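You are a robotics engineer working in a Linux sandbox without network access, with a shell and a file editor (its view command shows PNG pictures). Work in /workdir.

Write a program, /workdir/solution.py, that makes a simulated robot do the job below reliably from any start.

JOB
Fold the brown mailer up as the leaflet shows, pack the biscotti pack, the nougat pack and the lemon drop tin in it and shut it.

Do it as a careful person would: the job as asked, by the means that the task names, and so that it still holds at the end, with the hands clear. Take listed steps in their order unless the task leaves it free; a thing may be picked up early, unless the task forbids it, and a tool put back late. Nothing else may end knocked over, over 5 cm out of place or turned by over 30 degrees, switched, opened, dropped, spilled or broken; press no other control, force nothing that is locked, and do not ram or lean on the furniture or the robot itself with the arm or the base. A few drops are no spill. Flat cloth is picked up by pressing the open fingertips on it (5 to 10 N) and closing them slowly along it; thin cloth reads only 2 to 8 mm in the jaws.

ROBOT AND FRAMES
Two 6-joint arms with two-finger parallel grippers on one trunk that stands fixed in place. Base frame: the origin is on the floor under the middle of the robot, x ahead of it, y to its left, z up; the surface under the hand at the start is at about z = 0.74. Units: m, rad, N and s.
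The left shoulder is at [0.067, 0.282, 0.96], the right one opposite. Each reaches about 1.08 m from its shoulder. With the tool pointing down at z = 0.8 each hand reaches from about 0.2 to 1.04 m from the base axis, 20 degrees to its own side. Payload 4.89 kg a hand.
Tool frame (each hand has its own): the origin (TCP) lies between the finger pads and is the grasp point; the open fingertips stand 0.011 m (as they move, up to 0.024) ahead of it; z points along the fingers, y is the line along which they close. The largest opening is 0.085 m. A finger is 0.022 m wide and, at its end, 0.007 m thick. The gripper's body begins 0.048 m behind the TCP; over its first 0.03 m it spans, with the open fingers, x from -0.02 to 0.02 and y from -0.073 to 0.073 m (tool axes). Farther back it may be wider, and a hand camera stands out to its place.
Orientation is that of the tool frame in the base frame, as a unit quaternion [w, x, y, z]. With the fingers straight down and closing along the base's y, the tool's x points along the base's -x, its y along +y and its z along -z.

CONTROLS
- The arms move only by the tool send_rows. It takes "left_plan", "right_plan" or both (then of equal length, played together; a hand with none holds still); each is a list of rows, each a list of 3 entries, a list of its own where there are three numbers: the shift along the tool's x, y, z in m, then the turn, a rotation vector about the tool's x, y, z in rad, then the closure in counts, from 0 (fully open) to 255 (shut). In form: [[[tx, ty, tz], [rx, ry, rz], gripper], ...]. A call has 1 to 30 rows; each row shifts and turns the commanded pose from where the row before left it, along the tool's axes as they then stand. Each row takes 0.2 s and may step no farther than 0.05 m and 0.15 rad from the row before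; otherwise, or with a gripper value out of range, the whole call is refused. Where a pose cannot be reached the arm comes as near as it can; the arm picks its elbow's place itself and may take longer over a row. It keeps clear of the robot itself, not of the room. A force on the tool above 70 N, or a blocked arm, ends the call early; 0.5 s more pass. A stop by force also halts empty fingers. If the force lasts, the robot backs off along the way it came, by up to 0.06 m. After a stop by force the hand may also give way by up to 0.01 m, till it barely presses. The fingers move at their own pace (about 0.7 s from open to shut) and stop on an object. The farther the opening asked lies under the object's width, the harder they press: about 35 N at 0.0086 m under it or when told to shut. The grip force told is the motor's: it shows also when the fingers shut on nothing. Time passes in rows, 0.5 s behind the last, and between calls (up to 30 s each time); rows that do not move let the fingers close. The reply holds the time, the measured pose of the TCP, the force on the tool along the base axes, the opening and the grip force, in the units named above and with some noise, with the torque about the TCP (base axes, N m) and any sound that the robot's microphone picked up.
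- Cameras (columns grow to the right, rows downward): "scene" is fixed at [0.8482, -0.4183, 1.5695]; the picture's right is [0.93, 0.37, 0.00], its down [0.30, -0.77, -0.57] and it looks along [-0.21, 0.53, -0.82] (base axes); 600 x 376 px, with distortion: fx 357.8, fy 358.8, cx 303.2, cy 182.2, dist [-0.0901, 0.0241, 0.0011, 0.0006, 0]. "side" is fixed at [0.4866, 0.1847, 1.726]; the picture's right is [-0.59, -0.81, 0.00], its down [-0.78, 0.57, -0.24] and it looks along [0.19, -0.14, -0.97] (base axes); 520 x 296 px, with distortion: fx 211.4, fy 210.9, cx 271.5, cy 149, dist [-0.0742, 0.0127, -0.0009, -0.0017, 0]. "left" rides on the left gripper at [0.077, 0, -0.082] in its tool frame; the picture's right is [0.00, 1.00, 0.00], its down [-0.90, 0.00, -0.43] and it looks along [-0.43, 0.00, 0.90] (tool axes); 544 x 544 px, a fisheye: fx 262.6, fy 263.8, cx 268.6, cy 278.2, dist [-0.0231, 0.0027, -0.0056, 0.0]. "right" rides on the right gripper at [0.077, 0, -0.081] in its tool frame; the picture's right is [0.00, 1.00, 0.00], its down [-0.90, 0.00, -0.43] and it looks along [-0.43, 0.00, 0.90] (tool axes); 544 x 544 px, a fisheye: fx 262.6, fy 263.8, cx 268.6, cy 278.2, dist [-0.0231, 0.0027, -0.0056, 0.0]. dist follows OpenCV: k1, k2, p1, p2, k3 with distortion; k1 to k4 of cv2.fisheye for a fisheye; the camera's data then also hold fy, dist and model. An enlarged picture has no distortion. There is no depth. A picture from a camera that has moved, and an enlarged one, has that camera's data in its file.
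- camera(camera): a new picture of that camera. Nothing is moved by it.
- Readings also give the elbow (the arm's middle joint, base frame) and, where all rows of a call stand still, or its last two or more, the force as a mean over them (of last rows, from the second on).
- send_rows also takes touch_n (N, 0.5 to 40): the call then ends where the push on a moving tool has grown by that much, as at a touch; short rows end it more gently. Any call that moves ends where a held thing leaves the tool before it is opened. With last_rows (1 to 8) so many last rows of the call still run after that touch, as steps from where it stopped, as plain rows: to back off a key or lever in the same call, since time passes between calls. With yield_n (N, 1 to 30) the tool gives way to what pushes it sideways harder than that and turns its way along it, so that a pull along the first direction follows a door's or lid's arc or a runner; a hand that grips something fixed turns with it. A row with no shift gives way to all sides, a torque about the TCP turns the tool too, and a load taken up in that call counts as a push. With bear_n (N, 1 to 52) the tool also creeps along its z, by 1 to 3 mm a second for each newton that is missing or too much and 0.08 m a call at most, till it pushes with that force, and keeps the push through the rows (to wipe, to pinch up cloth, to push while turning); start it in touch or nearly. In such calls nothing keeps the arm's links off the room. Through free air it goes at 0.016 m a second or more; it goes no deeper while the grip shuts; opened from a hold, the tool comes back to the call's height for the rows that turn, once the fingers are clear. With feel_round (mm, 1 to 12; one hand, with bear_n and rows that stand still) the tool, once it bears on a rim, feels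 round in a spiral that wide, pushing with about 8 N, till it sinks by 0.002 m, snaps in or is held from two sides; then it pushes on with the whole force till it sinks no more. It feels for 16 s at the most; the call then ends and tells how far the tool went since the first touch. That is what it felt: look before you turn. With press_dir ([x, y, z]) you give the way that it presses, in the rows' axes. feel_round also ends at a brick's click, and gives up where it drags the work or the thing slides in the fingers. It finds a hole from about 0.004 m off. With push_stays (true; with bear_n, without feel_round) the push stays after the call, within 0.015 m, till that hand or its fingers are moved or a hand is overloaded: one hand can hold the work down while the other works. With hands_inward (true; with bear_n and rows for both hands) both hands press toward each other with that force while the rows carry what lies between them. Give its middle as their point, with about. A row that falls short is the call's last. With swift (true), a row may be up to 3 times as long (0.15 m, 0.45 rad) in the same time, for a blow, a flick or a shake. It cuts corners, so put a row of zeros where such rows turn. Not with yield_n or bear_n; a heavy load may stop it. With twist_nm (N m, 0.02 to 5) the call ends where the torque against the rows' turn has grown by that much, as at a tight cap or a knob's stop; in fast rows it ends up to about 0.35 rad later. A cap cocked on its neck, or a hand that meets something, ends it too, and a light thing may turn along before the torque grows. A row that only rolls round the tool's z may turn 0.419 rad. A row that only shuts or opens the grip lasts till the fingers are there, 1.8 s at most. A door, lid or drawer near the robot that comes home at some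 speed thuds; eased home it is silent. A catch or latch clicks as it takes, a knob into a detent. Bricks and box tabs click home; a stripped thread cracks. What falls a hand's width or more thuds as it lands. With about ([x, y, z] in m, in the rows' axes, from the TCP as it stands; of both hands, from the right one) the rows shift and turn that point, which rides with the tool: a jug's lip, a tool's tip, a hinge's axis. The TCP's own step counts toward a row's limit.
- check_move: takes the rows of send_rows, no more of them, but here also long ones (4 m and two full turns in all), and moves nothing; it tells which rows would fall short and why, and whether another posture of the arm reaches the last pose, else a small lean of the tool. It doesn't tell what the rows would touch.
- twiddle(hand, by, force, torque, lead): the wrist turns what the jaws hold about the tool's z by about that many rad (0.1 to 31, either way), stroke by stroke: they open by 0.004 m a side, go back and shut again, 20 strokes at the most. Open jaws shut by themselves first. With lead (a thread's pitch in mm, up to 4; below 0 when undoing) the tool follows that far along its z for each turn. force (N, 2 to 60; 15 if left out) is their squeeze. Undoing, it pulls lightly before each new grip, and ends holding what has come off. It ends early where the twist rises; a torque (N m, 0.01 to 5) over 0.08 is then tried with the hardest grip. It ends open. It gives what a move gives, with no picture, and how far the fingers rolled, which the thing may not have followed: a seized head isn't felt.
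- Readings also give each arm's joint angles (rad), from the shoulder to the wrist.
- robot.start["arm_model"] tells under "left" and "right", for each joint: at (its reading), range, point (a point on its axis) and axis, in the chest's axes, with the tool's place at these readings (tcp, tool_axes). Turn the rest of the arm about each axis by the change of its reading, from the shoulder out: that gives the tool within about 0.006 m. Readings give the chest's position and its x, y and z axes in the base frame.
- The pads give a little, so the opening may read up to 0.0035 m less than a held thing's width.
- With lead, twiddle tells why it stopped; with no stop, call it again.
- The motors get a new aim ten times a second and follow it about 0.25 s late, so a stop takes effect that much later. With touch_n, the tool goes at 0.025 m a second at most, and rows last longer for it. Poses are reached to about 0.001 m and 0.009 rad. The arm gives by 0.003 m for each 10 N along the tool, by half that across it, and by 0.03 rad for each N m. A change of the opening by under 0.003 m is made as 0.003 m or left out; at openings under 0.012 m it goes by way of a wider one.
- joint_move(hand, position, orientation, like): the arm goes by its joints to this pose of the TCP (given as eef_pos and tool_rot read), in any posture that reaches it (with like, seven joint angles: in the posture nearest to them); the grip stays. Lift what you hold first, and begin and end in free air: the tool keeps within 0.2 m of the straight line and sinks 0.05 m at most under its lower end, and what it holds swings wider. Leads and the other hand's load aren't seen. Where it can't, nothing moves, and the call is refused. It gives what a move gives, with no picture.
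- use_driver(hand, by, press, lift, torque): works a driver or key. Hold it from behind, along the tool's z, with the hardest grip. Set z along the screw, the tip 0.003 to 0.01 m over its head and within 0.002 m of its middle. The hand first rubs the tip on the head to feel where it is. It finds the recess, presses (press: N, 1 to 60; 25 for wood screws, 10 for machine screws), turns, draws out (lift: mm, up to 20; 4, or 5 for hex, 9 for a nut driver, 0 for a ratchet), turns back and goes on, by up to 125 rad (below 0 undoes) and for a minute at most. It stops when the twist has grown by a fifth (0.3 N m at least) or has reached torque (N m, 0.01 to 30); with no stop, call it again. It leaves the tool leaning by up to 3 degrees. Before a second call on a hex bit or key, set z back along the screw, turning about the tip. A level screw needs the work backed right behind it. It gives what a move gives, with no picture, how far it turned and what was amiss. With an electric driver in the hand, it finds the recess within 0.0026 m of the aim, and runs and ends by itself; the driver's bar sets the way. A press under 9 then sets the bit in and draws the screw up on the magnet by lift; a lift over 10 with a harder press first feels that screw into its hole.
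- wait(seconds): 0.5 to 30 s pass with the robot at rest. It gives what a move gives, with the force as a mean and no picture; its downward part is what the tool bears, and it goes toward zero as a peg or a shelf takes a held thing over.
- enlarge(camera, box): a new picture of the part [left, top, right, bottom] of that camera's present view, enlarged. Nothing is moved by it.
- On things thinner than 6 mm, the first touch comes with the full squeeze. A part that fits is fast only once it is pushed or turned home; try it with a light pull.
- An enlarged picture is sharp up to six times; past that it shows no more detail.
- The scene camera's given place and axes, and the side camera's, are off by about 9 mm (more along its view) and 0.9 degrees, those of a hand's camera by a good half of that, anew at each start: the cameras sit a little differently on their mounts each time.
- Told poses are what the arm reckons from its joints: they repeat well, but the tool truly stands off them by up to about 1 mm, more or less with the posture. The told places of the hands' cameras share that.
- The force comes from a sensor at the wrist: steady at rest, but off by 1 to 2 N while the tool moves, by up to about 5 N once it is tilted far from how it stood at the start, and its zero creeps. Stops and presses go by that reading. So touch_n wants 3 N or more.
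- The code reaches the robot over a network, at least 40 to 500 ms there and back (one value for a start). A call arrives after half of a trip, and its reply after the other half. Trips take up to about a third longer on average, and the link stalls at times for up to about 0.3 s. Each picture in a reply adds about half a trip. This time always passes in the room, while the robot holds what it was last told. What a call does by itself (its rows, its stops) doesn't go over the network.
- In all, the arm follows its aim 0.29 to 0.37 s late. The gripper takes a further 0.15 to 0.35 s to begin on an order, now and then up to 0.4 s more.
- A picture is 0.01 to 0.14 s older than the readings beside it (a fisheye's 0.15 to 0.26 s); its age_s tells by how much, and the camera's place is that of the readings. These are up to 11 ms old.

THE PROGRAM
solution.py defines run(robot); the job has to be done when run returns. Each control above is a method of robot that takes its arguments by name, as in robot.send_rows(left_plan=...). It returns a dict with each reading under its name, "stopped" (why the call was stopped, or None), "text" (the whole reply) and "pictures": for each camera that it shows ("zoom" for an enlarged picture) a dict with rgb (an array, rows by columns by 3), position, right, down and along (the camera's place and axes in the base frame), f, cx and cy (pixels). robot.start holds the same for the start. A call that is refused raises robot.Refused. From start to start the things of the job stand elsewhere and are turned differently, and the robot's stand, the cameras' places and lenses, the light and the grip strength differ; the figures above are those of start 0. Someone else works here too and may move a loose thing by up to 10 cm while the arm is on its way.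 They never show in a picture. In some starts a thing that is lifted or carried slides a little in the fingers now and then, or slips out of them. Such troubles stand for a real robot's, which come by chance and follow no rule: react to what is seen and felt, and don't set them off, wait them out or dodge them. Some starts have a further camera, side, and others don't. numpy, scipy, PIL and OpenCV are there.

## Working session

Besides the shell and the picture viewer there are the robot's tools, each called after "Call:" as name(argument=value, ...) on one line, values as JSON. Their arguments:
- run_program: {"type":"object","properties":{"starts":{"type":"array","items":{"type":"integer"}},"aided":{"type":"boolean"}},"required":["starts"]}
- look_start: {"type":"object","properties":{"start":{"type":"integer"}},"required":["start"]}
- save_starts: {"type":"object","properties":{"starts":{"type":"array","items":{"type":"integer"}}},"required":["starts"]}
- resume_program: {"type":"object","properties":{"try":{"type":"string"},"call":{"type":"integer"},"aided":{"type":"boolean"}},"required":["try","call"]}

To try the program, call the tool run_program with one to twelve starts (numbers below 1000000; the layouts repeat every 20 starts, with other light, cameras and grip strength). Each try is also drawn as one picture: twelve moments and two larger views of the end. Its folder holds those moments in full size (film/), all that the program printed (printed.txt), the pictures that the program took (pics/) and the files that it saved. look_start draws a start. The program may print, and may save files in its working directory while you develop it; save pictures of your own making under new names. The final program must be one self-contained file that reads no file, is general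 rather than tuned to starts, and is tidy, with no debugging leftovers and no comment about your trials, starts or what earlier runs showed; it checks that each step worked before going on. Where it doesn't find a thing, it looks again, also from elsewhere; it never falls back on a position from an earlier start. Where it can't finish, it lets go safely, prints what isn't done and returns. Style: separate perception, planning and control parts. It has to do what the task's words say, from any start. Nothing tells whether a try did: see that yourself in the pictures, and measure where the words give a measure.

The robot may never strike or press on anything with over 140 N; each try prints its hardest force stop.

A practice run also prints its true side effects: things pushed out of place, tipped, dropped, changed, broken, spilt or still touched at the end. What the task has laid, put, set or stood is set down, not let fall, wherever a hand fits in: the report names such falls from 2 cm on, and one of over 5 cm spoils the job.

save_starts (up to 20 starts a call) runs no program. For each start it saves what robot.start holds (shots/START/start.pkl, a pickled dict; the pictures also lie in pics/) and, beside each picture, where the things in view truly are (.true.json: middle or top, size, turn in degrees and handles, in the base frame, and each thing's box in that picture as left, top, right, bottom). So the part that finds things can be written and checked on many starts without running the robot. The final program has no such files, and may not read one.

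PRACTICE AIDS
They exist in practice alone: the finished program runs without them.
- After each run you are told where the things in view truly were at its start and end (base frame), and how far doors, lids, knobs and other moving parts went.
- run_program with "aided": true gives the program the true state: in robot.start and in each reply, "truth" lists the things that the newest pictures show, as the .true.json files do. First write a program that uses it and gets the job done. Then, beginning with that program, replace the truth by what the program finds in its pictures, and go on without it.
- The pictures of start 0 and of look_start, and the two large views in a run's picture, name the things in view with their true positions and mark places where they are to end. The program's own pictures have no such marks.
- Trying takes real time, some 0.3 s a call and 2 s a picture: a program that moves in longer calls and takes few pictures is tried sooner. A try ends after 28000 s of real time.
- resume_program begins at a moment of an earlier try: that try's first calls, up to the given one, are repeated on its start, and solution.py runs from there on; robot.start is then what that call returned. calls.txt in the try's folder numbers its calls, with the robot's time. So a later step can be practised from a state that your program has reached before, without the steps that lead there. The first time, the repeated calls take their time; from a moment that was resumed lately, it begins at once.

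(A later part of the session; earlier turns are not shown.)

```bash
cd /workdir && cat src/b_things.py src/d_planning.py; sed -n 305,318p src/f_job.py
```

```text
# ======================================================================================================
# The things of the job
# ======================================================================================================

CARD, WALL, HALF_X, HALF_Y, LID_LENGTH = 2.8, 57.7, 98.2, 54.0, 104.7


class Shape:
    """Convex panels of one thickness, hinged to each other.

    Each panel is (name, parent, a point of its hinge, its direction from there, outline), all lying flat.
    A state is a dict with x, y, z, yaw and the fold angles under the panels' names.
    `period` is the turn after which the shape looks the same again.
    """

    def __init__(self, name, colour, thickness, period, panels):
        self.name, self.colour, self.thickness, self.period, self.panels = name, colour, thickness, period, panels
        self.outlines = [np.array(panel[4], float) for panel in panels]
        self.length, self.width = np.ptp(np.vstack(self.outlines), axis=0)
        rims, normals, owners = [], [], []
        for k, outline in enumerate(self.outlines):
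            for a, b in zip(outline, np.roll(outline, -1, axis=0)):
                normal = unit([b[1] - a[1], a[0] - b[0]])
                normal *= np.sign(normal @ (a - outline.mean(axis=0)))
                count = max(1, int(np.linalg.norm(b - a) / 5))
                rims += [[*(a + (b - a) * (i + 0.5) / count), 0] for i in range(count)]
                normals += [[*normal, 0]] * count
                owners += [k] * count
        self.rim, self.normal, self.owner = np.array(rims), np.array(normals), np.array(owners)

    def placing(self, state):
        """Each panel's turn and shift from the flat drawing to the base frame."""
        placed = {None: (turn(Z, state["yaw"]), np.array([state["x"], state["y"], state["z"]]))}
        for name, parent, hinge, out, _ in self.panels:
            R, shift = placed[parent]
            if parent:
                fold, pivot = turn([out[1], -out[0], 0], state.get(name, 0.0)), np.array([*hinge, self.thickness / 2])
                R, shift = R @ fold, shift + R @ (pivot - fold @ pivot)
            placed[name] = R, shift
        return [np.array(part) for part in zip(*(placed[panel[0]] for panel in self.panels))]

    def place(self, state, points, owners):
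        turns, shifts = self.placing(state)
        return np.einsum("nij,nj->ni", turns[owners], points) + shifts[owners]


def mailer_panels():
    def panel(name, parent, hinge, out, outline):
        across = np.abs(out[::-1])
        return name, parent, hinge, out, [np.add(hinge, np.multiply(out, u) + across * v) for u, v in outline]

    def mirrored(half):
        return half + [(u, -v) for u, v in half[::-1]]

    wall = mirrored([(0, 94.8), (WALL, 94.8)])
    lid_y = HALF_Y + WALL
    panels = [panel("base", None, (0, -HALF_Y), (0, 1), mirrored([(0, HALF_X), (2 * HALF_Y, HALF_X)])),
              panel("front", "base", (0, -HALF_Y), (0, -1), wall),
              panel("back", "base", (0, HALF_Y), (0, 1), wall),
              panel("lid", "back", (0, lid_y), (0, 1), mirrored([(0, 86.9), (LID_LENGTH, 86.9)])),
              panel("tuck", "lid", (0, lid_y + LID_LENGTH), (0, 1), mirrored([(0, 82), (33, 82), (46, 76), (51, 62)]))]
    ear = [(0, 3), (0, 56), (26, 54), (50, 40), (50, 5)]
    wing = [(0, 2), (15, 7), (33, 23), (49, 48), (49, 80), (0, 98)]
    for hand, s in SIDE.items():
        panels += [
            panel(hand + " front ear", "front", (s * 94.8, -HALF_Y), (s, 0), [(u, -v) for u, v in ear]),
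            panel(hand + " back ear", "back", (s * 94.8, HALF_Y), (s, 0), ear),
            panel(hand + " wing", "lid", (s * 86.9, lid_y), (s, 0), wing),
            panel(hand + " outer", "base", (s * HALF_X, 0), (s, 0), mirrored([(0, 52.6), (58, 52.6)])),
            panel(hand + " top", hand + " outer", (s * (HALF_X + 58), 0), (s, 0), mirrored([(0, 52), (7, 52)])),
            panel(hand + " inner", hand + " top", (s * (HALF_X + 65), 0), (s, 0), mirrored([(0, 50), (56.3, 48)]))]
    return panels


def pack_shape(name, colour, length, width, height):
    outline = np.array([(1, 1), (-1, 1), (-1, -1), (1, -1)]) * [length / 2, width / 2]
    return Shape(name, colour, height, 180, [("body", None, None, None, outline)])


def tin_shape(colour):
    outline = [(23 * cos(deg), 23 * sin(deg)) for deg in range(0, 360, 10)]
    return Shape("lemon drop tin", colour, 21, 4, [("body", None, None, None, outline)])


MAILER = Shape("mailer", "brown", CARD, 360, mailer_panels())
BISCOTTI = pack_shape("biscotti pack", "red", 115, 38, 22)
NOUGAT = pack_shape("nougat pack", "blue", 115, 30, 18)
TIN, TIN_RIM = tin_shape("cream"), tin_shape("gold")
GOODS = (BISCOTTI, NOUGAT, TIN)


def frame_of(state):
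    return Frame([state["x"], state["y"], state["z"]], state["yaw"])


def state_of(frame):
    return dict(zip("xyz", frame.origin), yaw=frame.yaw)


# ======================================================================================================
# Planning: where things go
# ======================================================================================================

# Opposite edges of the flat blank: the point between them, the direction to the left hand's, half their distance.
SPANS = [(np.array(middle), sign * across, half) for middle, across, half in (
    ([0, 76.5, 0], X, 144.8), ([0, -76.5, 0], X, 144.8), ([0, 175.7, 0], X, 135.9), ([28, 77.9, 0], Y, 189.6))
    for sign in (1, -1)]
FARTHEST = 570.0
SPOTS = {BISCOTTI: (-24.0, -1.0, CARD), NOUGAT: (-24.0, -1.0, CARD + BISCOTTI.thickness), TIN: (59.0, -1.0, CARD)}


def bare_spot(table, near):
    """A spot of bare table with room around it, near a point."""
    points = grid_points(near[2])
    cost = np.where(grown(~table.bare, 45), np.inf, np.linalg.norm(points - near, axis=-1))
    return points[np.unravel_index(np.argmin(cost), GRID_SIZE)]


def choose_workplace(table, z):
    """Where to fold: lid away from the robot, clear of the furniture, the front wall well on the top."""
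    def cost(frame):
        room, rest = table.to_fixed(frame.point(MAILER.rim)).min(), table.to_edge(frame.point([25, -125, 0]))[0]
        x, y, _ = frame.origin
        return 0.2 * abs(x - 555) + 0.5 * abs(y) + 3 * max(0, 35 - room) + 3 * max(0, 30 - rest)

    return min((Frame([x, y, z], -90) for x in range(420, 700, 5) for y in range(-120, 121, 20)), key=cost)


def folding_place(workplace):
    """With its walls up, the mailer has to be near enough for the hands to reach behind it."""
    return Frame(np.minimum(workplace.origin, [FARTHEST, np.inf, np.inf]), workplace.yaw)


def blank_path(table, start, goal):
    """Close-set frames that lead the flat blank to the goal while it keeps off the furniture."""
    def room(frame):
        return table.to_fixed(frame.point(MAILER.rim)).min()

    middle, swing = 45 * Y, wrap(goal.yaw - start.yaw)
    a, b = start.point(middle), goal.point(middle)
    count = int(max(np.linalg.norm(b - a) / 8, abs(swing) / 2.5)) + 2
    path = []
    for k, share in enumerate(np.linspace(0, 1, count + 1)):
        yaw = start.yaw + share * swing
        wanted = min(20, room(start) + 4 * k, room(goal) + 4 * (count - k))
        options = [Frame(a + share * (b - a) - turn(Z, yaw) @ middle - back * X, yaw) for back in range(0, 120, 3)]
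        path.append(next((frame for frame in options if room(frame) >= wanted), options[-1]))
    return path


def between_pads(frame, span, height, play):
    """Poses that set one pad of each hand against two opposite edges of the flat blank."""
    middle, across, half = span
    poses = {}
    for hand, s in SIDE.items():
        R = axes(leaning(-s * across, 6), np.cross(Z, across))
        poses[hand] = frame.pose(middle - s * (half + play) * across + height * Z, R, 64, pad(R, 64, -s * across))
    return poses


def first_stroke(table, path):
    """The span by which the hands can take the blank farthest along its path, and that part of the path."""
    def askew(frame, span):
        return abs(wrap(heading(frame.R @ span[1]) - 90))

    def fits(frame, span):
        pads = [frame.point(span[0] + s * (span[2] + 10) * span[1]) for s in (-1, 1)]
        return askew(frame, span) < 72 and table.to_edge(pads).min() > 12 and table.to_fixed(pads).min() > 40

    strokes = [(span, list(itertools.takewhile(lambda frame: fits(frame, span), path))) for span in SPANS]
    return max(strokes, key=lambda stroke: len(stroke[1]))


def zone_of_work(path):
    """The cells that the blank sweeps or that the hands need around its final place."""
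    swept = np.any([footprint(MAILER, state_of(frame)) for frame in path], axis=0)
    final = np.any([footprint(MAILER, state_of(frame)) for frame in (path[-1], folding_place(path[-1]))], axis=0)
    return grown(swept, 25) | grown(final, 70)


def parking_place(table, zone, shape, goods):
    """The nearest free place outside the zone of work."""
    state = goods[shape]
    others = np.any([footprint(s, goods[s]) for s in goods if s is not shape], axis=0)
    points = grid_points(state["z"])
    far = np.linalg.norm(points - frame_of(state).origin, axis=-1)
    in_reach = (points[..., 0] > 340) & (np.hypot(points[..., 0], np.abs(points[..., 1]) - 282) < 800)
    for margin in (1.0, 0.5):
        blocked = grown(zone, 15) | grown(~table.top, 50 * margin) | grown(table.fixed, 70 * margin) | grown(others, 60 * margin)
        options = []
        for yaw in (0, 90):
            outline = footprint(shape, dict(x=0, y=0, z=0, yaw=yaw), (41, 41), -20 * CELL)
            cost = np.where((cv2.dilate(np.uint8(blocked), outline) == 0) & in_reach, far, np.inf)
            cell = np.unravel_index(np.argmin(cost), GRID_SIZE)
            options.append((cost[cell], yaw, points[cell]))
        cost, yaw, point = min(options, key=lambda option: option[0])
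        if np.isfinite(cost):
            return Frame(point, yaw)
    raise Trouble(f"there is no free place for the {shape.name}")


def grasp(hand, shape, frame, extra=0.0):
    """The grip from above across a good's width, the camera toward the robot and the hand's own side."""
    own_side = np.array([-1, -SIDE[hand], 0])
    camera = frame.R[:, 0] * np.sign(frame.R[:, 0] @ own_side + 1e-9)
    pose = Frame(frame.origin, 0).pose(5 * Z, axes(-Z, camera), shape.width)
    return pose.opened(min(OPEN, shape.width + extra))


def free_grasp(hand, shape, state, to_obstacle):
    """The grip whose open fingers have the most room."""
    def merit(pose):
        fingers = [pose.p + pose.R @ [x, s * (pose.opening / 2 + 7), 0] for x in (-11, 0, 11) for s in (-1, 1)]
        return min(to_obstacle(fingers).min(), 10) + 0.2 * pose.opening

    yaws = (45 * SIDE[hand], 0, 90, -45 * SIDE[hand]) if shape is TIN else (state["yaw"],)
    return max((grasp(hand, shape, frame_of({**state, "yaw": yaw}), extra) for yaw in yaws for extra in (32, 22, 12)),
               key=merit)


def extent(shape, state, box):
    """How far a good reaches from the tray's middle, along its length and across."""
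    return np.abs(box.local(frame_of(state).point(shape.rim))[:, :2]).max(axis=0)


def lookout(hand, point, outward=0.0, ahead=0.0):
    """A pose high beside a point; the camera is on the robot's side or turned outward from there."""
    s = SIDE[hand]
    return Frame(point, 0).pose([ahead, -s * 210, 300], axes(-Z, [-cos(outward), -s * sin(outward), 0]), OPEN)


# ======================================================================================================
# Planning: hand poses on the mailer
# ======================================================================================================

class Crease:
    """A fold line, the direction in which its panel lies when flat and the one to which it rises."""

    def __init__(self, origin, out, up=Z):
        self.origin, self.out, self.up = np.array(origin, float), unit(out), unit(up)

    def along(self, deg):
        return cos(deg) * self.out + sin(deg) * self.up

    def behind(self, deg):
        return sin(deg) * self.out - cos(deg) * self.up

    def at(self, deg, radius, off=0.0):
        return self.origin + radius * self.along(deg) + off * self.behind(deg)


FRONT = Crease([0, -HALF_Y, CARD / 2], -Y)
PRISED = Crease([25, -HALF_Y, CARD / 2], -Y)
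BACK = Crease([0, HALF_Y, CARD / 2], Y)
LID = Crease([0, 55.5, WALL + CARD / 2], Z, -Y)

# Stages of rolling a side wall: the inner pad's x, the fingertips' z, the opening and the hand's lean.
STAND_UP = [(215, 130, 80, 10), (215, 68, 80, 10), (165, 82, 80, 10), (110, 96, 80, 10), (92, 90, 80, 10), (78, 76, 80, 10)]
STAND_UP_AGAIN = [(92, 130, 80, 10), (92, 90, 80, 10), (88, 68, 80, 10), (80, 60, 80, 10)]
ROLL_IN = [(71, 62, 80, 10), (70, 52, 80, 10), (66, 46, 40, 10), (65, 28, 37, 10), (65, 13, 37, 10), (72, 13, 30, 10),
           (78, 13, 23, 10), (84, 13, 17, 10), (88, 13, 13, 10), (85, 13, 19, 10), (85, 33, 19, 45), (94.7, 33, SHUT, 45)]


def side_crease(hand):
    return Crease([SIDE[hand] * HALF_X, 0, CARD / 2], SIDE[hand] * X)


def tuck_crease(lid):
    return Crease(LID.at(lid, LID_LENGTH), LID.along(lid), -LID.behind(lid))


def pad(R, opening, toward):
    """The middle of the tip of that finger's pad which stands on the given side."""
    return np.array([0, np.sign(R[:, 1] @ toward) * opening / 2, 0])


def knuckle(R, toward):
    """The spot of the shut fingertips that stands out most toward a direction."""
    d = np.clip(6 * R.T @ unit(toward), -1, 1)
    return np.array([11 * d[0], 5 * d[1], 0])


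def swung(box, crease, pose, deg):
    """A pose turned about a fold line."""
    Q, centre = turn(box.R @ np.cross(crease.out, crease.up), deg), box.point(crease.origin)
    return Pose(centre + Q @ (pose.p - centre), Q @ pose.R, pose.opening)


def carried(pose, old, new):
    """The pose that keeps its place on a thing which moves from one frame to another."""
    return Pose(new.point(old.local(pose.p)), new.R @ old.R.T @ pose.R, pose.opening)


def aside(box, hand, height, opening=SHUT):
    """Where an idle hand waits and watches."""
    return Frame(box.origin, -90).pose([SIDE[hand] * 250, -40, height], axes(-Z, [SIDE[hand], -1, 0]), opening)


def on_base(box, hand, z):
    """The shut fingertips hold the base down: the left hand behind the front wall, the right one in the middle."""
    spot, R = {LEFT: ((-5, 12), axes(leaning([-1, 0.6, 0], 42), [-1, -1, 0])),
               RIGHT: ((0, -10), axes(leaning([1, -0.6, 0], 20), -Y))}[hand]
    return box.pose([*spot, z], R, SHUT, knuckle(R, -Z))


def at_front_edge(box, z, opening=50):
    """The right hand's outer pad stands just before the flat front wall's end."""
    R = axes(leaning(-Y, np.degrees(4.6 / opening)), X)
    return box.pose([25, -HALF_Y - WALL - 6, z], R, opening, pad(R, opening, -Y))


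def cradle(box, crease, length, deg, slope, camera, opening, overlap):
    """The outer finger, rising at `slope`, carries a panel's end."""
    R = axes(-crease.along(slope), camera)
    tip = crease.at(deg, length, CARD / 2) - overlap * crease.along(max(deg, slope))
    return box.pose(tip, R, opening, pad(R, opening, crease.behind(slope)))


def front_grip(box, hand, deg, x=25, lean=0, radius=36):
    s = SIDE[hand]
    return box.pose(FRONT.at(deg, radius) + s * x * X, axes(-cos(lean) * FRONT.along(deg) - sin(lean) * s * X, s * X))


def under_lid(box, deg):
    """The left hand's lower finger lies under the lid's far corner, at the root of the wing."""
    x, radius = np.interp(deg, [7.5, 90], [72, 62]), np.interp(deg, [7.5, 90], [169, 148])
    fingers, behind = leaning(-X, 45), BACK.behind(deg)
    jaws = unit(behind - fingers * (behind @ fingers))
    tip = BACK.at(deg, radius, CARD / 2) - x * X + (87 - x) * behind * (fingers @ behind) / fingers[0]
    return box.pose(tip, np.column_stack([np.cross(jaws, fingers), jaws, fingers]), OPEN, [0, OPEN / 2, 0])


def lid_grip(box, hand, back):
    """The pinch on the lid across its wing, while the lid is in line with the back wall."""
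    s = SIDE[hand]
    return swung(box, BACK, box.pose(BACK.at(90, 142) + s * 56 * X, axes(leaning(s * X, 45), s * X)), back - 90)


def behind_ear(box, hand, wall, wall_deg, deg, off=CARD / 2):
    s, stages = SIDE[hand], [0, 60, 90, 115, 140, 160]
    columns = {FRONT: ([35, 35, 35, 30, 22, 15], [12, 3, 0, -3, -8, -14], [0, 0, 0, 0, 0, 0]),
               BACK: ([40, 40, 35, 25, 15, 10], [15, -5, -25, -30, -35, -35], [0, 8, 12, 8, -1, -7])}[wall]
    outward, backward, give = (np.interp(deg, stages, column) for column in columns)
    tilt = wall_deg + give
    ear = Crease(wall.at(tilt, 28) + s * 94.8 * X, s * X, -wall.behind(tilt))
    R = axes(-wall.along(tilt) - tan(outward) * s * X - tan(backward) * wall.behind(tilt), s * X)
    return box.pose(ear.at(deg, 37, off), R, SHUT, knuckle(R, -ear.behind(deg)))


def side_grip(box, hand, deg, slope):
    """The pinch on the inner wall, just beyond the outer wall's end."""
    side = side_crease(hand)
    tip = side.at(deg, 58) + 7 * side.along((deg + slope) / 2) + 28 * side.along(slope)
    return box.pose(tip, axes(-side.along(slope) + 0.14 * Y, -Y))


def straddle(box, hand, x, z, opening, lean):
    """The fingers stand on both sides of a side wall, the inner pad at x."""
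    y = np.interp(lean, [10, 45], [0, 3])
    return box.pose([SIDE[hand] * (x + opening / 2), y, z], axes(leaning(-Y, lean), -Y), opening)


def on_wall_top(box, side, x, z):
    """The other hand reaches across the tray and bears on a side wall's top."""
    s = SIDE[side]
    R = axes([1.43 * s, 0.42, -1], [-0.3 * s, -1, 0])
    return box.pose([s * x, 13, z], R, SHUT, knuckle(R, -Z))


def top_grip(box, hand, lid, tuck=None):
    """The pinch from above on the lid's far end or, with its angle given, on the tuck flap."""
    s = SIDE[hand]
    pose = box.pose(LID.at(0, 92 if tuck is None else LID_LENGTH + 17) + s * 30 * X, axes(leaning(s * X, 20), s * X))
    return swung(box, LID, swung(box, tuck_crease(0), pose, tuck or 0), lid)


def behind_wing(box, hand, lid, deg, off=CARD / 2):
    s, stages = SIDE[hand], [0, 45, 90, 115, 140, 160]
    outward, forward = np.interp(deg, stages, [40, 40, 40, 35, 30, 24]), np.interp(deg, stages, [-12, -5, 10, 25, 35, 40])
    wing = Crease(LID.at(0, 66) + s * 86.9 * X, s * X, -Y)
    R = axes([-s * tan(outward), tan(forward), -1], s * X)
    return swung(box, LID, box.pose(wing.at(deg, 37, off), R, SHUT, knuckle(R, -wing.behind(deg))), lid)


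def on_rim(box, x, z):
    """The right hand's shut fingertips bear on the right wall's top from outside."""
    return box.pose([x, -15, z], axes(leaning(X, 22), X), SHUT, [-4, 0, 0])


def on_lid(box, lid, lean, opening):
    """The left hand's far fingertip bears on the lid's outside."""
    R = axes(leaning(-Y, lean), -X)
    return box.pose(LID.at(lid, 80, -1), R, opening, pad(R, opening, Y))


def astride(box, lid, tuck, opening=None):
    """One fingertip bears on the lid and the other on the tuck flap."""
    span = LID.at(lid, 80, -1) - tuck_crease(lid).at(tuck, 32, -1)
    return on_lid(box, lid, heading(span[1:]), opening or np.linalg.norm(span))

    # ---- front and back wall ----

    def hold_base(self, hand, newton):
        self.arms.arrive({hand: on_base(self.box, hand, 20)})
        self.arms.go(hand, on_base(self.box, hand, CARD + 1), step=8)
        self.arms.bear(hand, -Z, newton)

    def leave_base(self, hand):
        self.arms.ease(hand)
        self.arms.travel({hand: aside(self.box, hand, 200)}, self.z + LOW)

    def prise_front(self):
        """Lifts the front wall's end off the table by the friction of a pad that presses on its edge."""
```

```bash
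cd /workdir && cat src/c_perception.py; cat dev/build.py; ls dev; cat dev/ed.py
```

```text
# ======================================================================================================
# Perception
# ======================================================================================================

CELL = 4.0
GRID_LOW, GRID_SIZE = np.array([120.0, -900.0]), (280, 450)


def grid_points(z):
    cells = np.stack(np.indices(GRID_SIZE), axis=-1) * CELL + GRID_LOW
    return np.dstack([cells, np.full(GRID_SIZE, z)])


def sample(image, pixels, order=1):
    return map_coordinates(image, [pixels[..., 1], pixels[..., 0]], order=order, output=float)


class View:
    """One picture, its camera model and the colour classes of its pixels.

    `mount` is the camera's correction: a shift and a turn in its own axes, shared by all of its pictures.
    """

    def __init__(self, picture, mount):
        self.lens, self.mount = picture, mount
        self.position = np.array(picture["position"]) * 1000
        self.axes = np.column_stack([picture[k] for k in ("right", "down", "along")])
        red, green, blue = cv2.split(cv2.GaussianBlur(picture["rgb"].astype(np.float32), (0, 0), 0.8) + 4)
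        warm, leafy, light = np.log(red / blue), np.log(green / np.sqrt(red * blue)), np.log(red + green + blue)
        top = (warm < -0.1) & (light > 4.7)
        base = [np.median(f[top]) if top.sum() > 300 else usual for f, usual in ((warm, -0.27), (leafy, 0), (light, 5.9))]
        warm, leafy, light = warm - base[0], leafy - base[1], light - base[2]
        self.table = (warm > -0.3) & (warm < 0.19) & (np.abs(leafy) < 0.045) & (light > -1.0)
        card = (warm > 0.58) & (warm < 1.5) & (leafy > -0.04) & (leafy < 0.22)
        self.colours = {"brown": card & (light > -1.5),
                        "red": (warm > 0.5) & (leafy < -0.08),
                        "blue": (warm < 0.05) & (leafy < -0.06),
                        "cream": (warm > np.where(light > 0.35, 0.2, 0.42)) & (leafy > -0.04) & (light > -1.5),
                        "gold": (warm > 0.7) & (leafy > 0.18) & (light > -1.3)}
        self.backdrop = self.table | self.colours["red"] | self.colours["blue"]
        self.inside = card & (light > -2.8)
        self.contrasts = dict.fromkeys(self.colours, red - np.exp(base[0]) * blue)
        self.contrasts["blue"] = np.exp(base[1] + base[0] / 2) * blue - green

    def project(self, points):
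        """Pixels of base-frame points; what the camera cannot see comes to lie far outside the picture."""
        lens = self.lens
        tilt = Rotation.from_rotvec(np.radians(self.mount[3:])).as_matrix()
        x, y, z = np.moveaxis(((points - self.position) @ self.axes - self.mount[:3]) @ tilt, -1, 0)
        r = np.hypot(x, y) + 1e-9
        angle = np.minimum(np.arctan2(r, z), 1.3)
        if lens.get("model") == "fisheye":
            k = lens["dist"]
            stretch = angle * np.polyval([k[3], k[2], k[1], k[0], 1], angle ** 2) / r
            u, v = x * stretch, y * stretch
        else:
            u, v = x * np.tan(angle) / r, y * np.tan(angle) / r
            k1, k2, p1, p2, k3 = lens.get("dist") if lens.get("dist") is not None else np.zeros(5)
            r2 = u * u + v * v
            gain = np.polyval([k3, k2, k1, 1], np.minimum(r2, 2.0))
            u, v = u * gain + 2 * p1 * u * v + p2 * (r2 + 2 * u * u), v * gain + p1 * (r2 + 2 * v * v) + 2 * p2 * u * v
        return np.stack([lens["f"] * u + lens["cx"], (lens.get("fy") or lens["f"]) * v + lens["cy"]], axis=-1)

    def scale(self, points):
        """Pixels per millimetre at these points."""
        return self.lens["f"] / np.linalg.norm(points - self.position, axis=-1)

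    def cover(self, shape, state):
        """The pixels that a shape would cover."""
        mask = np.zeros(self.table.shape, np.uint8)
        for k, (R, shift) in enumerate(zip(*shape.placing(state))):
            flat = np.vstack([np.pad(shape.outlines[k], ((0, 0), (0, 1))), shape.rim[shape.owner == k][::4]])
            pixels = self.project(np.vstack([flat, flat + shape.thickness * Z]) @ R.T + shift)
            cv2.fillConvexPoly(mask, cv2.convexHull(np.round(pixels * 8).astype(np.int32)), 1, shift=3)
        return mask

    def edges(self, shape, state, reach):
        """Pairs points of a shape's silhouette with the nearest edges between its colour and the ground's."""
        along = np.cross(Z, shape.normal)
        low, high, ahead, out = (self.project(shape.place(state, shape.rim + d, shape.owner)) for d in
                                 (0, shape.thickness * Z, along, shape.normal))
        normal = unit((ahead - low)[:, ::-1] * [1, -1] + 1e-9)
        normal *= np.where(np.sum((out - low) * normal, axis=1) < 0, -1, 1)[:, None]
        upper = np.sum((high - low) * normal, axis=1) > 0
        points = shape.rim + np.outer(upper, shape.thickness * Z)
        pixels = np.where(upper[:, None], high, low)
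        scale = self.scale(shape.place(state, points, shape.owner))
        keep = (sample(self.cover(shape, state), pixels + 2.5 * normal, 0) == 0) & \
               (np.linalg.norm(ahead - low, axis=1) > 0.3 * scale)
        points, owners, pixels, normal, scale = (a[keep] for a in (points, shape.owner, pixels, normal, scale))
        span = np.clip(reach * scale, 2, 60)
        offsets = np.arange(-np.ceil(span.max(initial=2)) - 3, np.ceil(span.max(initial=2)) + 3.1, 0.5)
        line = pixels[:, None] + offsets[:, None] * normal[:, None]
        level = sample(self.contrasts[shape.colour], line)
        body = self.colours[shape.colour]
        ground = (self.backdrop if shape is MAILER else self.backdrop | self.inside) & ~body
        fall = np.roll(level, 2, axis=1) - np.roll(level, -2, axis=1)
        before, after = np.roll(fall, 1, axis=1), np.roll(fall, -1, axis=1)
        found = (fall > 4) & (fall >= before) & (fall > after) & (np.abs(offsets) <= span[:, None]) & \
                (np.roll(sample(body, line, 0), 4, axis=1) > 0) & \
                (np.roll(sample(ground, line, 0), -6, axis=1) > 0)
        rows = np.flatnonzero(found.any(axis=1))
        best = np.argmin(np.where(found, np.abs(offsets), np.inf), axis=1)[rows]
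        a, b, c = before[rows, best], fall[rows, best], after[rows, best]
        seen = pixels[rows] + (offsets[best] + 0.25 * (a - c) / (a - 2 * b + c))[:, None] * normal[rows]
        return points[rows], owners[rows], seen, normal[rows], scale[rows]

    def shares(self, shape, state):
        """The areas (mm2) of its own colour and of bare table inside a shape's silhouette."""
        mask = self.cover(shape, state) > 0
        area = self.scale(frame_of(state).origin) ** -2
        return area * np.array([np.count_nonzero(mask & self.colours[shape.colour]), np.count_nonzero(mask & self.table)])


def shares(shape, state, views):
    return sum(view.shares(shape, state) for view in views)


def agreement(shape, state, views):
    own, bare = shares(shape, state, views)
    return own - bare


def climb(shape, state, views, sizes, rounds=3):
    """Shifts the named values of a state by ever smaller steps for as long as it covers the thing better."""
    best = agreement(shape, state, views)
    for level in range(rounds):
        improved = True
        while improved:
            improved = False
            for (name, size), sign in itertools.product(sizes.items(), (1, -1)):
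                trial = {**state, name: state.get(name, 0.0) + sign * size / 2 ** level}
                score = agreement(shape, trial, views)
                if score > best + 2:
                    state, best, improved = trial, score, True
    return state


def fit(shape, state, views, spread, reaches=(12, 8, 5, 3, 3), mounts=()):
    """Fits a shape's silhouette to the pictures.

    `spread` names the free values with their uncertainty; `mounts` are camera corrections that are adjusted
    along, in place. Returns the state, the uncertainty left in each free value and the share of edges that fit.
    """
    names = list(spread)
    sigma = np.array([*spread.values(), *[6, 6, 6, 0.6, 0.6, 0.6] * len(mounts)], float)
    prior = np.array([state.get(name, 0.0) for name in names] + [0.0] * 6 * len(mounts))
    values = np.concatenate([prior[:len(names)], *mounts])

    def adopt(values):
        for k, mount in enumerate(mounts):
            mount[:] = values[len(names) + 6 * k:][:6]
        return {**state, **dict(zip(names, values))}

    def misses(values):
        now = adopt(values)
        return np.concatenate([np.sum((view.project(shape.place(now, points, owners)) - seen) * normal, axis=1) / scale
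                               for view, (points, owners, seen, normal, scale) in zip(views, pairs)])

    for reach in reaches:
        pairs = [view.edges(shape, adopt(values), reach) for view in views]
        noise = np.concatenate([0.6 + 0.6 / pair[4] for pair in pairs])
        miss = misses(values)
        slope = np.column_stack([(misses(values + 0.01 * d) - miss) / 0.01 for d in np.eye(len(values))])
        change = np.zeros(len(values))
        for _ in range(6):
            weight = noise ** -2 / (1 + ((miss + slope @ change) / (0.3 * reach * noise)) ** 2)
            information = slope.T @ (slope * weight[:, None]) + np.diag(sigma ** -2)
            change = np.linalg.solve(information, (prior - values) / sigma ** 2 - slope.T @ (weight * miss))
        values = values + change
    doubt = np.sqrt(np.diag(np.linalg.inv(information)))
    return adopt(values), dict(zip(names, doubt)), np.count_nonzero(np.abs(miss + slope @ change) < noise) / max(len(miss), 20)


def from_above(views, z, mask_of):
    """How many of the views show a colour class at each cell of the table's grid, taken at height z."""
    points = grid_points(z)
    return sum(sample(mask_of(view), view.project(points), 0) for view in views).astype(np.float32)


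def table_top(views, z):
    """The cells seen as bare table, and the whole top around them."""
    bare = cv2.morphologyEx(np.uint8(from_above(views, z, lambda v: v.table) > 0), cv2.MORPH_OPEN, np.ones((5, 5)))
    count, labels, stats, _ = cv2.connectedComponentsWithStats(bare)
    require(count > 1, "the table is not in sight")
    areas = stats[1:, cv2.CC_STAT_AREA]
    bare = np.isin(labels, 1 + np.flatnonzero(areas > 0.25 * areas.max()))
    top = np.zeros(GRID_SIZE, np.uint8)
    cv2.fillConvexPoly(top, cv2.convexHull(cv2.findNonZero(np.uint8(bare))), 1)
    return bare, top > 0


def footprint(shape, state, size=GRID_SIZE, low=GRID_LOW):
    mask = np.zeros(size, np.uint8)
    frame = frame_of(state)
    for outline in shape.outlines:
        cells = (frame.point(np.pad(outline, ((0, 0), (0, 1))))[:, :2] - low) / CELL
        cv2.fillConvexPoly(mask, np.round(cells[:, ::-1] * 8).astype(np.int32), 1, shift=3)
    return mask


def grown(mask, by):
    return cv2.distanceTransform(np.uint8(mask == 0), cv2.DIST_L2, 5) * CELL <= by


def search(shape, views, z, region):
    """The place and turn at which a flat-lying shape best explains the views, within a region of the grid.

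    The tin is much the colour of the card, so the lemon on its label has to be there as well.
    """
    own, bare, gold = (from_above(views, z + shape.thickness, mask_of) for mask_of in
                       (lambda v: v.colours[shape.colour], lambda v: v.table, lambda v: v.colours["gold"]))
    evidence, gold = (np.float32(count / np.maximum(own + bare, 1) * region) for count in (own - bare, gold))
    bonus = cv2.blur(gold, (3, 3)) - cv2.blur(gold, (7, 7)) - 0.45 if shape is TIN else 0
    half = int(np.linalg.norm(shape.rim, axis=1).max() / CELL) + 6
    best = (-np.inf, None)
    for yaw in range(0, shape.period, 4):
        inside = footprint(shape, dict(x=0, y=0, z=0, yaw=yaw), (2 * half + 1,) * 2, -half * CELL)
        around = grown(inside, 14) & ~grown(inside, 5)
        score = bonus + cv2.filter2D(evidence, -1, np.float32(inside / inside.sum() - 0.4 * around / around.sum()),
                                     borderType=cv2.BORDER_CONSTANT)
        cell = np.unravel_index(np.argmax(score), GRID_SIZE)
        if score[cell] > best[0]:
            best = score[cell], dict(zip("xy", GRID_LOW + CELL * np.array(cell)), z=z, yaw=float(yaw))
    return best


def find(shape, views, z, region):
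    """The state of a flat-lying shape, or None if it is not in sight."""
    score, state = search(shape, views, z, region)
    if score < 0.7:
        return None
    if shape is TIN:
        return confirm(shape, state, views)
    return fit(shape, state, views, dict(x=15, y=15, yaw=8), (16, 10, 6, 4, 3))[0]


def confirm(shape, state, views, **spread):
    """The refined state of a good that is about where it was thought to be, else None."""
    for model in (TIN, TIN_RIM) if shape is TIN else (shape,):
        found, doubt, quality = fit(model, state, views, dict(x=10, y=10, yaw=8, **spread), (12, 8, 5, 3))
        own, bare = shares(shape, found, views)
        if quality > 0.55 and bare < 0.25 * own and max(doubt["x"], doubt["y"]) < 1.2:
            return found
    return None


def support(shape, state, views):
    """The length (mm) of the pictures' edges that lie on a shape's silhouette, less a toll for bare table inside it."""
    length = -0.03 * shares(shape, state, views)[1]
    for view in views:
        points, owners, seen, normal, scale = view.edges(shape, state, 3)
        miss = np.sum((view.project(shape.place(state, points, owners)) - seen) * normal, axis=1)
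        seen, scale = (a[np.abs(miss) < 0.6 + 1.5 * scale] for a in (seen, scale))
        crowd = np.maximum(0, 1 - np.linalg.norm(seen[:, None] - seen, axis=2) / (5 * scale)).sum(axis=0)
        length += np.sum(5 / crowd)
    return length


def follow(shape, state, views, angles):
    """The new place of a shape and the named angles; what was known of them yields only to a clearly better fit."""
    def better(guesses, spread):
        fits = [fit(shape, guess, views, spread)[0] for guess in guesses]
        return max([best] + fits, key=lambda found: support(shape, found, views) + 40 * (found is best))

    free = dict(x=6, y=6, yaw=2, **dict.fromkeys(angles, 10))
    best, _, quality = fit(shape, state, views, free)
    own, bare = shares(shape, best, views)
    if quality < 0.6 or bare > 0.05 * own:
        rough = [climb(shape, {**state, "yaw": state["yaw"] + deg}, views, dict(x=24, y=24, yaw=8)) for deg in (0, -30, 30)]
        best = better(rough, free)
    for name in angles:
        degrees = [deg for deg in best[name] + np.arange(-96, 97, 12) if -10 - 25 * (name == "lid") < deg < 98]
        best = better([{**best, name: deg} for deg in degrees], {name: 6})
    return fit(shape, best, views, free, (4, 3, 3))[0]


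def distance_to(mask):
    """A function that tells how far base-frame points are from a mask's cells."""
    field = cv2.distanceTransform(np.uint8(mask == 0), cv2.DIST_L2, 5) * CELL
    return lambda points: sample(field, (np.atleast_2d(points)[:, 1::-1] - GRID_LOW[::-1]) / CELL)


class Table:
    """The top's extent, its bare parts and the furniture that stands on it."""

    def __init__(self, views, z, mailer, goods=None):
        self.bare, self.top = table_top(views, z)
        known = np.any([footprint(*thing) for thing in {MAILER: mailer, **(goods or {})}.items()], axis=0)
        other_things = np.uint8(self.top & ~self.bare & ~grown(known, 10))
        core = cv2.morphologyEx(other_things, cv2.MORPH_OPEN, np.ones((20, 20)))
        self.fixed = grown(core, 30) & (cv2.morphologyEx(other_things, cv2.MORPH_OPEN, np.ones((4, 4))) > 0)
        self.to_fixed, self.to_edge = distance_to(self.fixed), distance_to(~self.top)


class Eyes:
    """Takes pictures and keeps the cameras' corrections."""

    def __init__(self, robot):
        self.robot = robot
        pictures = robot.start["pictures"]
        self.mounts = {camera: np.zeros(6) for camera in pictures}
        self.first = {camera: View(picture, self.mounts[camera]) for camera, picture in pictures.items()}
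        self.fixed = [camera for camera in pictures if camera not in HANDS]

    def plain(self, cameras=HANDS):
        return [View(self.robot.camera(camera=c)["pictures"][c], self.mounts[c]) for c in cameras]

    def calibrate(self, blank, views, cameras):
        """Corrects the cameras' mounts by the flat blank's outline; returns the blank's state."""
        mounts = [self.mounts[camera] for camera in cameras]
        before = np.array(mounts)
        blank, _, quality = fit(MAILER, blank, views, dict(x=10, y=10, yaw=10), (25, 18, 12, 8, 5, 3, 3), mounts)
        if quality < 0.7:
            for mount, values in zip(mounts, before):
                mount[:] = values
            raise Trouble("the pictures of the blank do not agree")
        return blank

    def enlarged(self, point, radius):
        """Views of the fixed cameras around a point."""
        views = []
        for camera in self.fixed:
            whole = self.first[camera]
            size = np.array(whole.table.shape[::-1])
            half = np.minimum(radius * whole.scale(point) * size / size[1], size / 2)
            middle = np.clip(whole.project(point), half, size - half)
            box = [int(v) for v in (*(middle - half), *(middle + half))]
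            views.append(View(self.robot.enlarge(camera=camera, box=box)["pictures"]["zoom"], self.mounts[camera]))
        return views
"""build.py final | [first=K run=NNN] [last=K] [tries=N] [noside=1] [keep=0] [hook=file]"""
import sys,glob
src=''.join(open(f).read() for f in sorted(glob.glob('/workdir/src/*.py')))
if sys.argv[1:]!=['final']:
    a=dict(x.split('=') for x in sys.argv[1:]); state=None; first=int(a.get('first',0))
    if first:
        run=glob.glob(f"/workdir/runs/{a['run']}*")[0]; n,state=open(f'{run}/ck_{first}.txt').read().split(); print('resume',run.split('/')[-1],'call',n)
    src+=open('/workdir/dev/harness.py').read()+f"FIRST, LAST, TRIES, NO_SIDE, KEEP, HOOKS = {first}, {a.get('last',99)}, {a.get('tries',1)}, {a.get('noside',0)}, {a.get('keep',1)}, {{}}\nSTATE = {state!r}\n"
    if 'hook' in a: src+=open(a['hook']).read()
open('/workdir/solution.py','w').write(src); compile(src,'solution.py','exec'); print(src.count('\n'),'lines')
base.py
build.py
cam.py
core.py
dbg.py
dry.py
ed.py
evalf.py
fold.py
geom.py
harness.py
last.sh
lg.sh
lg2.sh
mk.sh
mont.py
offline.py
smoke.py
sum.py
def edit(p,*pairs):
    s=open(p).read()
    for a,b in pairs:
        assert s.count(a)==1,(p,s.count(a),a[:60]); s=s.replace(a,b)
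    open(p,'w').write(s)
def between(p,a,b,new):
    s=open(p).read(); i=s.index(a); j=s.index(b,i) if b else len(s); open(p,'w').write(s[:i]+new+s[j:])
A,B,C,D,E,F=['/workdir/src/'+n+'.py' for n in 'a_basics b_things c_perception d_planning e_control f_job'.split()]; H='/workdir/dev/harness.py'
```

```bash
cd /workdir && cat dev/harness.py; cat dev/sum.py; ls runs | tail -8; ls runs/056*; cat runs/056*/printed.txt | tail -30
```

```text
# ---- DEV HARNESS ----
import sys, pickle, base64, zlib, time, traceback
np.set_printoptions(precision=1, suppress=True, linewidth=220)
_log = open('log.txt', 'w')
def log(*a): print(*a, file=_log, flush=True)
def V(v, d=0): return '[' + ' '.join(f'{x:.{d}f}' for x in v) + ']'
NAMES = {'front wall': 'front', 'back wall': 'back', 'lid': 'lid', 'tuck flap': 'tuck'}
for _h in HANDS:
    NAMES.update({f'{_h} outer wall': f'{_h} outer', f'{_h} wall top': f'{_h} top', f'{_h} inner wall': f'{_h} inner', f'{_h} front ear': f'{_h} front ear',
                  f'{_h} back ear': f'{_h} back ear', f'{_h} lid wing': f'{_h} wing'})
def short(n): return ''.join({'left': 'L', 'right': 'R', 'front': 'f', 'back': 'b', 'ear': 'E', 'outer': 'out', 'inner': 'in', 'wing': 'W'}.get(w, w) for w in n.split())
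SHAPES = {s.name: s for s in GOODS}
class Spy:
    def __init__(s, robot, n):
        s.r, s.n, s.Refused, s.T, s.said, s.job, s.pics, s.where = robot, n, robot.Refused, {}, {}, None, 0, {}
        s.start = dict(robot.start); s.note(robot.start); s.time = robot.start.get('time', 0)
        if not all(c in (s.start.get('pictures') or {}) for c in ('scene', 'left', 'right')):
            s.start['pictures'] = {c: s.camera(camera=c)['pictures'][c] for c in CAMERAS}
        if NO_SIDE: s.start['pictures'] = {c: p for c, p in s.start['pictures'].items() if c != 'side'}
    def note(s, r):
        for t in r.get('truth') or []: s.T[t['name'].replace('brown mailer ', '')] = t
    def truth(s, name='brown mailer'):
        if name not in s.T: return None
        t = s.T[name]; st = dict(x=t['centre'][0] * 1000, y=t['centre'][1] * 1000, z=t['foot_top_z'][0] * 1000, yaw=t['yaw'], tilt=t['tilt'])
        if name == 'brown mailer': st.update({NAMES.get(n, n): t['now'] for n, t in s.T.items() if 'now' in t})
        return st
    def __getattr__(s, name):
        def f(**k):
            r = getattr(s.r, name)(**k); s.n += 1; s.note(r); s.time = r.get('time', s.time); s.pics += len(r.get('pictures') or {})
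            if name in ('send_rows', 'wait'): s.line(name, k, r)
            return r
        return f
    def line(s, name, k, r):
        fr, chain = sys._getframe(2), []
        while fr:
            if type(fr.f_locals.get('self')).__name__ in ('Job', 'Arms') and fr.f_code.co_name not in ('send', 'move', 'go', 'shift', 'attempt', '<lambda>'): chain.append(fr.f_code.co_name)
            fr = fr.f_back
        job = s.job; B = frame_of(job.mailer) if job and job.mailer else Frame([0, 0, 740], 0)
        out = f"{s.n:3d} {'<'.join(chain[:2])}"
        for h in HANDS:
            F = B.R.T @ np.array(r[h + '_contact_force'])
            if h + '_plan' in k:
                w, x, y, z = r[h + '_tool_rot']; p = Pose(np.array(r[h + '_eef_pos']) * 1000, Rotation.from_quat([x, y, z, w]).as_matrix(), r[h + '_opening'] * 1000)
                out += f" {h[0].upper()}{V(B.local(p.tip()), 1 if 'feel' in chain else 0)}w{p.opening:.0f}"
                if 'clasp' in chain: out += f" g{r[h + '_finger_force']:.0f}"
            if np.linalg.norm(F) > 3.5: out += f" {h[0].upper()}F{V(F)}"
        t = s.truth()
        if t:
            box = f"box{V(B.local([t['x'], t['y'], 0])[:2])}{wrap(t['yaw'] - B.yaw):.0f}" + (f" tilt{t['tilt']}" if t['tilt'] else '')
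            if box.replace('-0', '0') != s.said.get('box'): out += ' ' + box.replace('-0', '0'); s.said['box'] = box.replace('-0', '0')
            for n in NAMES.values():
                if n in t and abs(t[n] - s.said.get(n, 0)) > 2: out += f' {short(n)}={t[n]:.0f}'; s.said[n] = t[n]
        for n in SHAPES:
            g = s.truth(n)
            if g and (n not in s.where or np.linalg.norm(s.where[n] - [g['x'], g['y'], g['z']]) > 2):
                s.where[n] = np.array([g['x'], g['y'], g['z']]); out += f" {n[:3]}{V(B.local(s.where[n]))}{wrap(g['yaw'] - B.yaw, 180):.0f}" + (f" tilt{g['tilt']}" if g['tilt'] else '')
        if r.get('stopped') and 'as much as' not in r['stopped']: out += ' STOP ' + r['stopped'].split('):')[-1][:70]
        for line in r.get('text', '').split('\n'):
            if any(w in line for w in ('heard', 'short by')) and line != r.get('stopped'): out += ' NOTE ' + line[:150]
        log(out)
LOOKS = []
_follow, _find, _calibrate = follow, find, Eyes.calibrate
def errs(st, t, names=(), per=360):
    if not t or st is None: return str(st and V([st['x'], st['y'], st['yaw']], 1))
    return 'err' + V([*(turn(Z, t['yaw']).T @ [st['x'] - t['x'], st['y'] - t['y'], 0])[:2], wrap(st['yaw'] - t['yaw'], per)], 1) + ''.join(f" {short(n)}={st.get(n, 0):.0f}/{t.get(n, np.nan):.0f}" for n in names)
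def keep(kind, shape, state, views, extra):
    LOOKS.append(dict(kind=kind, call=S.n, shape=shape.name, state=state and dict(state), truth=S.truth(shape.name if shape is not MAILER else 'brown mailer'), extra=extra,
                      views=[(cv2.imencode('.png', v.lens['rgb'])[1], {k: x for k, x in v.lens.items() if k != 'rgb'}, v.mount.copy()) for v in views]))
    pickle.dump(LOOKS.pop(), open(f'look_{S.n:04d}_{kind}_{shape.name[:3]}.pkl', 'wb'))
def follow(shape, state, views, angles):
    if KEEP: keep('follow', shape, state, views, angles)
    t0 = time.process_time(); st = _follow(shape, state, views, angles); t1 = time.process_time(); own, bare = sum(v.shares(shape, st) for v in views)
    log(f"{S.n:3d}   LOOK {shape.name[:3]}", errs(st, S.truth(shape.name if shape is not MAILER else 'brown mailer'), angles, shape.period), *([] if S.T else [f'{short(n)}={st[n]:.0f}' for n in angles]), f'bare{bare / max(own, 1):.2f} {t1 - t0:.1f}s')
    return st
def find(shape, views, z, region):
    if KEEP: keep('find', shape, None, views, (z, np.packbits(region)))
    t0 = time.process_time(); st = _find(shape, views, z, region)
    log(f"{S.n:3d}   FIND {shape.name[:3]}", errs(st, S.truth(shape.name if shape is not MAILER else 'brown mailer'), (), shape.period), f'{time.process_time() - t0:.1f}s'); return st
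_confirm = confirm
def confirm(shape, state, views, **k):
    if KEEP: keep('confirm', shape, state, views, k)
    st = _confirm(shape, state, views, **k); log(f"{S.n:3d}   CONF {shape.name[:3]}", errs(st, S.truth(shape.name), (), shape.period)); return st
def calibrate(self, blank, views, cameras, *a):
    if KEEP: keep('calib' + cameras[0], MAILER, blank, views, cameras)
    st = _calibrate(self, blank, views, cameras, *a); log(f'{S.n:3d}   CALIB', errs(st, S.truth()), *[c + V(self.mounts[c], 1) for c in cameras]); return st
Eyes.calibrate = calibrate
def dump(job):
    d = {k: v for k, v in vars(job).items() if k not in ('faults', 'arms', 'eyes', 'table', 'goods', 'packed', 'workplace')}
    d.update(goods={s.name: st for s, st in job.goods.items()}, packed=[s.name for s in job.packed], workplace=job.workplace and state_of(job.workplace),
             table=job.table and [np.packbits(m).tobytes() for m in (job.table.bare, job.table.top, job.table.fixed)], mounts={c: m.tolist() for c, m in job.eyes.mounts.items()},
             aim={h: (p.p.tolist(), p.R.tolist(), p.opening) for h, p in job.arms.aim.items()}, holds=job.arms.holds, n=S.n)
    return base64.b64encode(zlib.compress(pickle.dumps(d))).decode()
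def restore(job, d):
    for c, m in d.pop('mounts').items():
        if c in job.eyes.mounts: job.eyes.mounts[c][:] = m
    job.arms.aim = {h: Pose(*p) for h, p in d.pop('aim').items()}; job.arms.holds = d.pop('holds'); d.pop('n')
    job.goods = {SHAPES[n]: st for n, st in d.pop('goods').items()}; job.packed = [SHAPES[n] for n in d.pop('packed')]; job.workplace = frame_of(d.pop('workplace'))
    t = job.table = Table.__new__(Table); t.bare, t.top, t.fixed = (np.unpackbits(np.frombuffer(m, np.uint8)).reshape(GRID_SIZE) > 0 for m in d.pop('table'))
    t.to_fixed, t.to_edge = distance_to(t.fixed), distance_to(~t.top); vars(job).update(d)
_print = print
def print(*a, **k):
    if 'file' not in k: log('!!', *a)
    _print(*a, **k)
def run(robot):
    global S, CAMERAS
    d = STATE and pickle.loads(zlib.decompress(base64.b64decode(STATE))); CAMERAS = list(d['mounts']) if d else []
    S = Spy(robot, d['n'] if d else 0); job = S.job = Job(S)
    if d: restore(job, d)
    try:
        for k, (what, step, folds) in enumerate(job.plan()):
            if not FIRST <= k <= LAST: continue
            open(f'ck_{k}.txt', 'w').write(f'{S.n} ' + dump(job)); log(f'== {k} {what} (call {S.n}, {S.time:.0f} s)')
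            if k in HOOKS: HOOKS[k](job)
            if not job.attempt(what, step, folds, TRIES): log('== FAILED', k); return
        open(f'ck_{LAST + 1}.txt', 'w').write(f'{S.n} ' + dump(job)); log(f'== END (call {S.n}, {S.time:.0f} s)')
    except Exception:
        log('== CRASH', traceback.format_exc()[-1500:])
"""sum.py N : summary of the last N runs"""
import sys,glob,re
runs=sorted(glob.glob('/workdir/runs/*'),key=lambda r:int(r.split('/')[-1].split('_')[0]))[-int(sys.argv[1]):]; ctx=int(sys.argv[2]) if len(sys.argv)>2 else 6
for r in runs:
    try: L=open(r+'/log.txt').read().split('\n')
    except OSError: print('#',r.split('/')[-1],'no log'); continue
    print('#',r.split('/')[-1],[l for l in L if l.startswith('== ')][-1])
    for i,l in enumerate(L):
        m=re.search(r'err\[(\S+) (\S+) (\S+)\](.*)',l)
        if m:
            e=[abs(float(x)) for x in m.groups()[:3]]; a=[abs(float(p)-float(q)) for p,q in re.findall(r'=(-?\d+)/(-?\d+)',m.group(4))]
            if (max(e[:2])>2.5 or e[2]>1.5 and 'lem' not in l or max(a+[0])>8) and not l.startswith(('  0','  9   FIND')): print('   ',l[:130])
        if l.startswith('!!'): print('\n'.join('   '+x[:170] for x in L[max(0,i-ctx):i+1]))
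        elif l.startswith('== CRASH'): print('\n'.join(L[i:][-8:]))
        elif 'short by' in l or 'STOP' in l and 'left the tool' not in l: print('   ',l[:230])
054_start12
054_start15
054_start3
054_start7
055_start12
055_start15
055_start7
056_start15
calls.txt
ck_1.txt
ck_2.txt
film
film.png
log.txt
look_0022_confirm_bis.pkl
look_0029_confirm_bis.pkl
look_0037_find_bis.pkl
look_0037_follow_mai.pkl
look_0041_confirm_bis.pkl
look_0048_confirm_bis.pkl
look_0056_find_bis.pkl
look_0056_follow_mai.pkl
look_0059_confirm_bis.pkl
look_0066_confirm_bis.pkl
look_0069_confirm_bis.pkl
look_0074_confirm_bis.pkl
look_0078_confirm_nou.pkl
look_0085_confirm_nou.pkl
look_0093_follow_mai.pkl
look_0096_confirm_nou.pkl
look_0096_find_nou.pkl
look_0098_confirm_nou.pkl
look_0105_confirm_nou.pkl
look_0113_find_nou.pkl
look_0113_follow_mai.pkl
look_0116_confirm_nou.pkl
look_0123_confirm_nou.pkl
look_0131_find_nou.pkl
look_0131_follow_mai.pkl
look_0136_follow_mai.pkl
look_0153_follow_mai.pkl
look_0157_calibscene_mai.pkl
pics
printed.txt
solution.py
While trying to bring the blank to the workplace: the biscotti pack slipped from the left hand.
While trying to bring the blank to the workplace: the biscotti pack slipped from the left hand.
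While trying to bring the blank to the workplace: the nougat pack slipped from the left hand.
While trying to bring the blank to the workplace: the nougat pack slipped from the left hand.
While trying to bring the blank to the workplace: the nougat pack slipped from the left hand.
```

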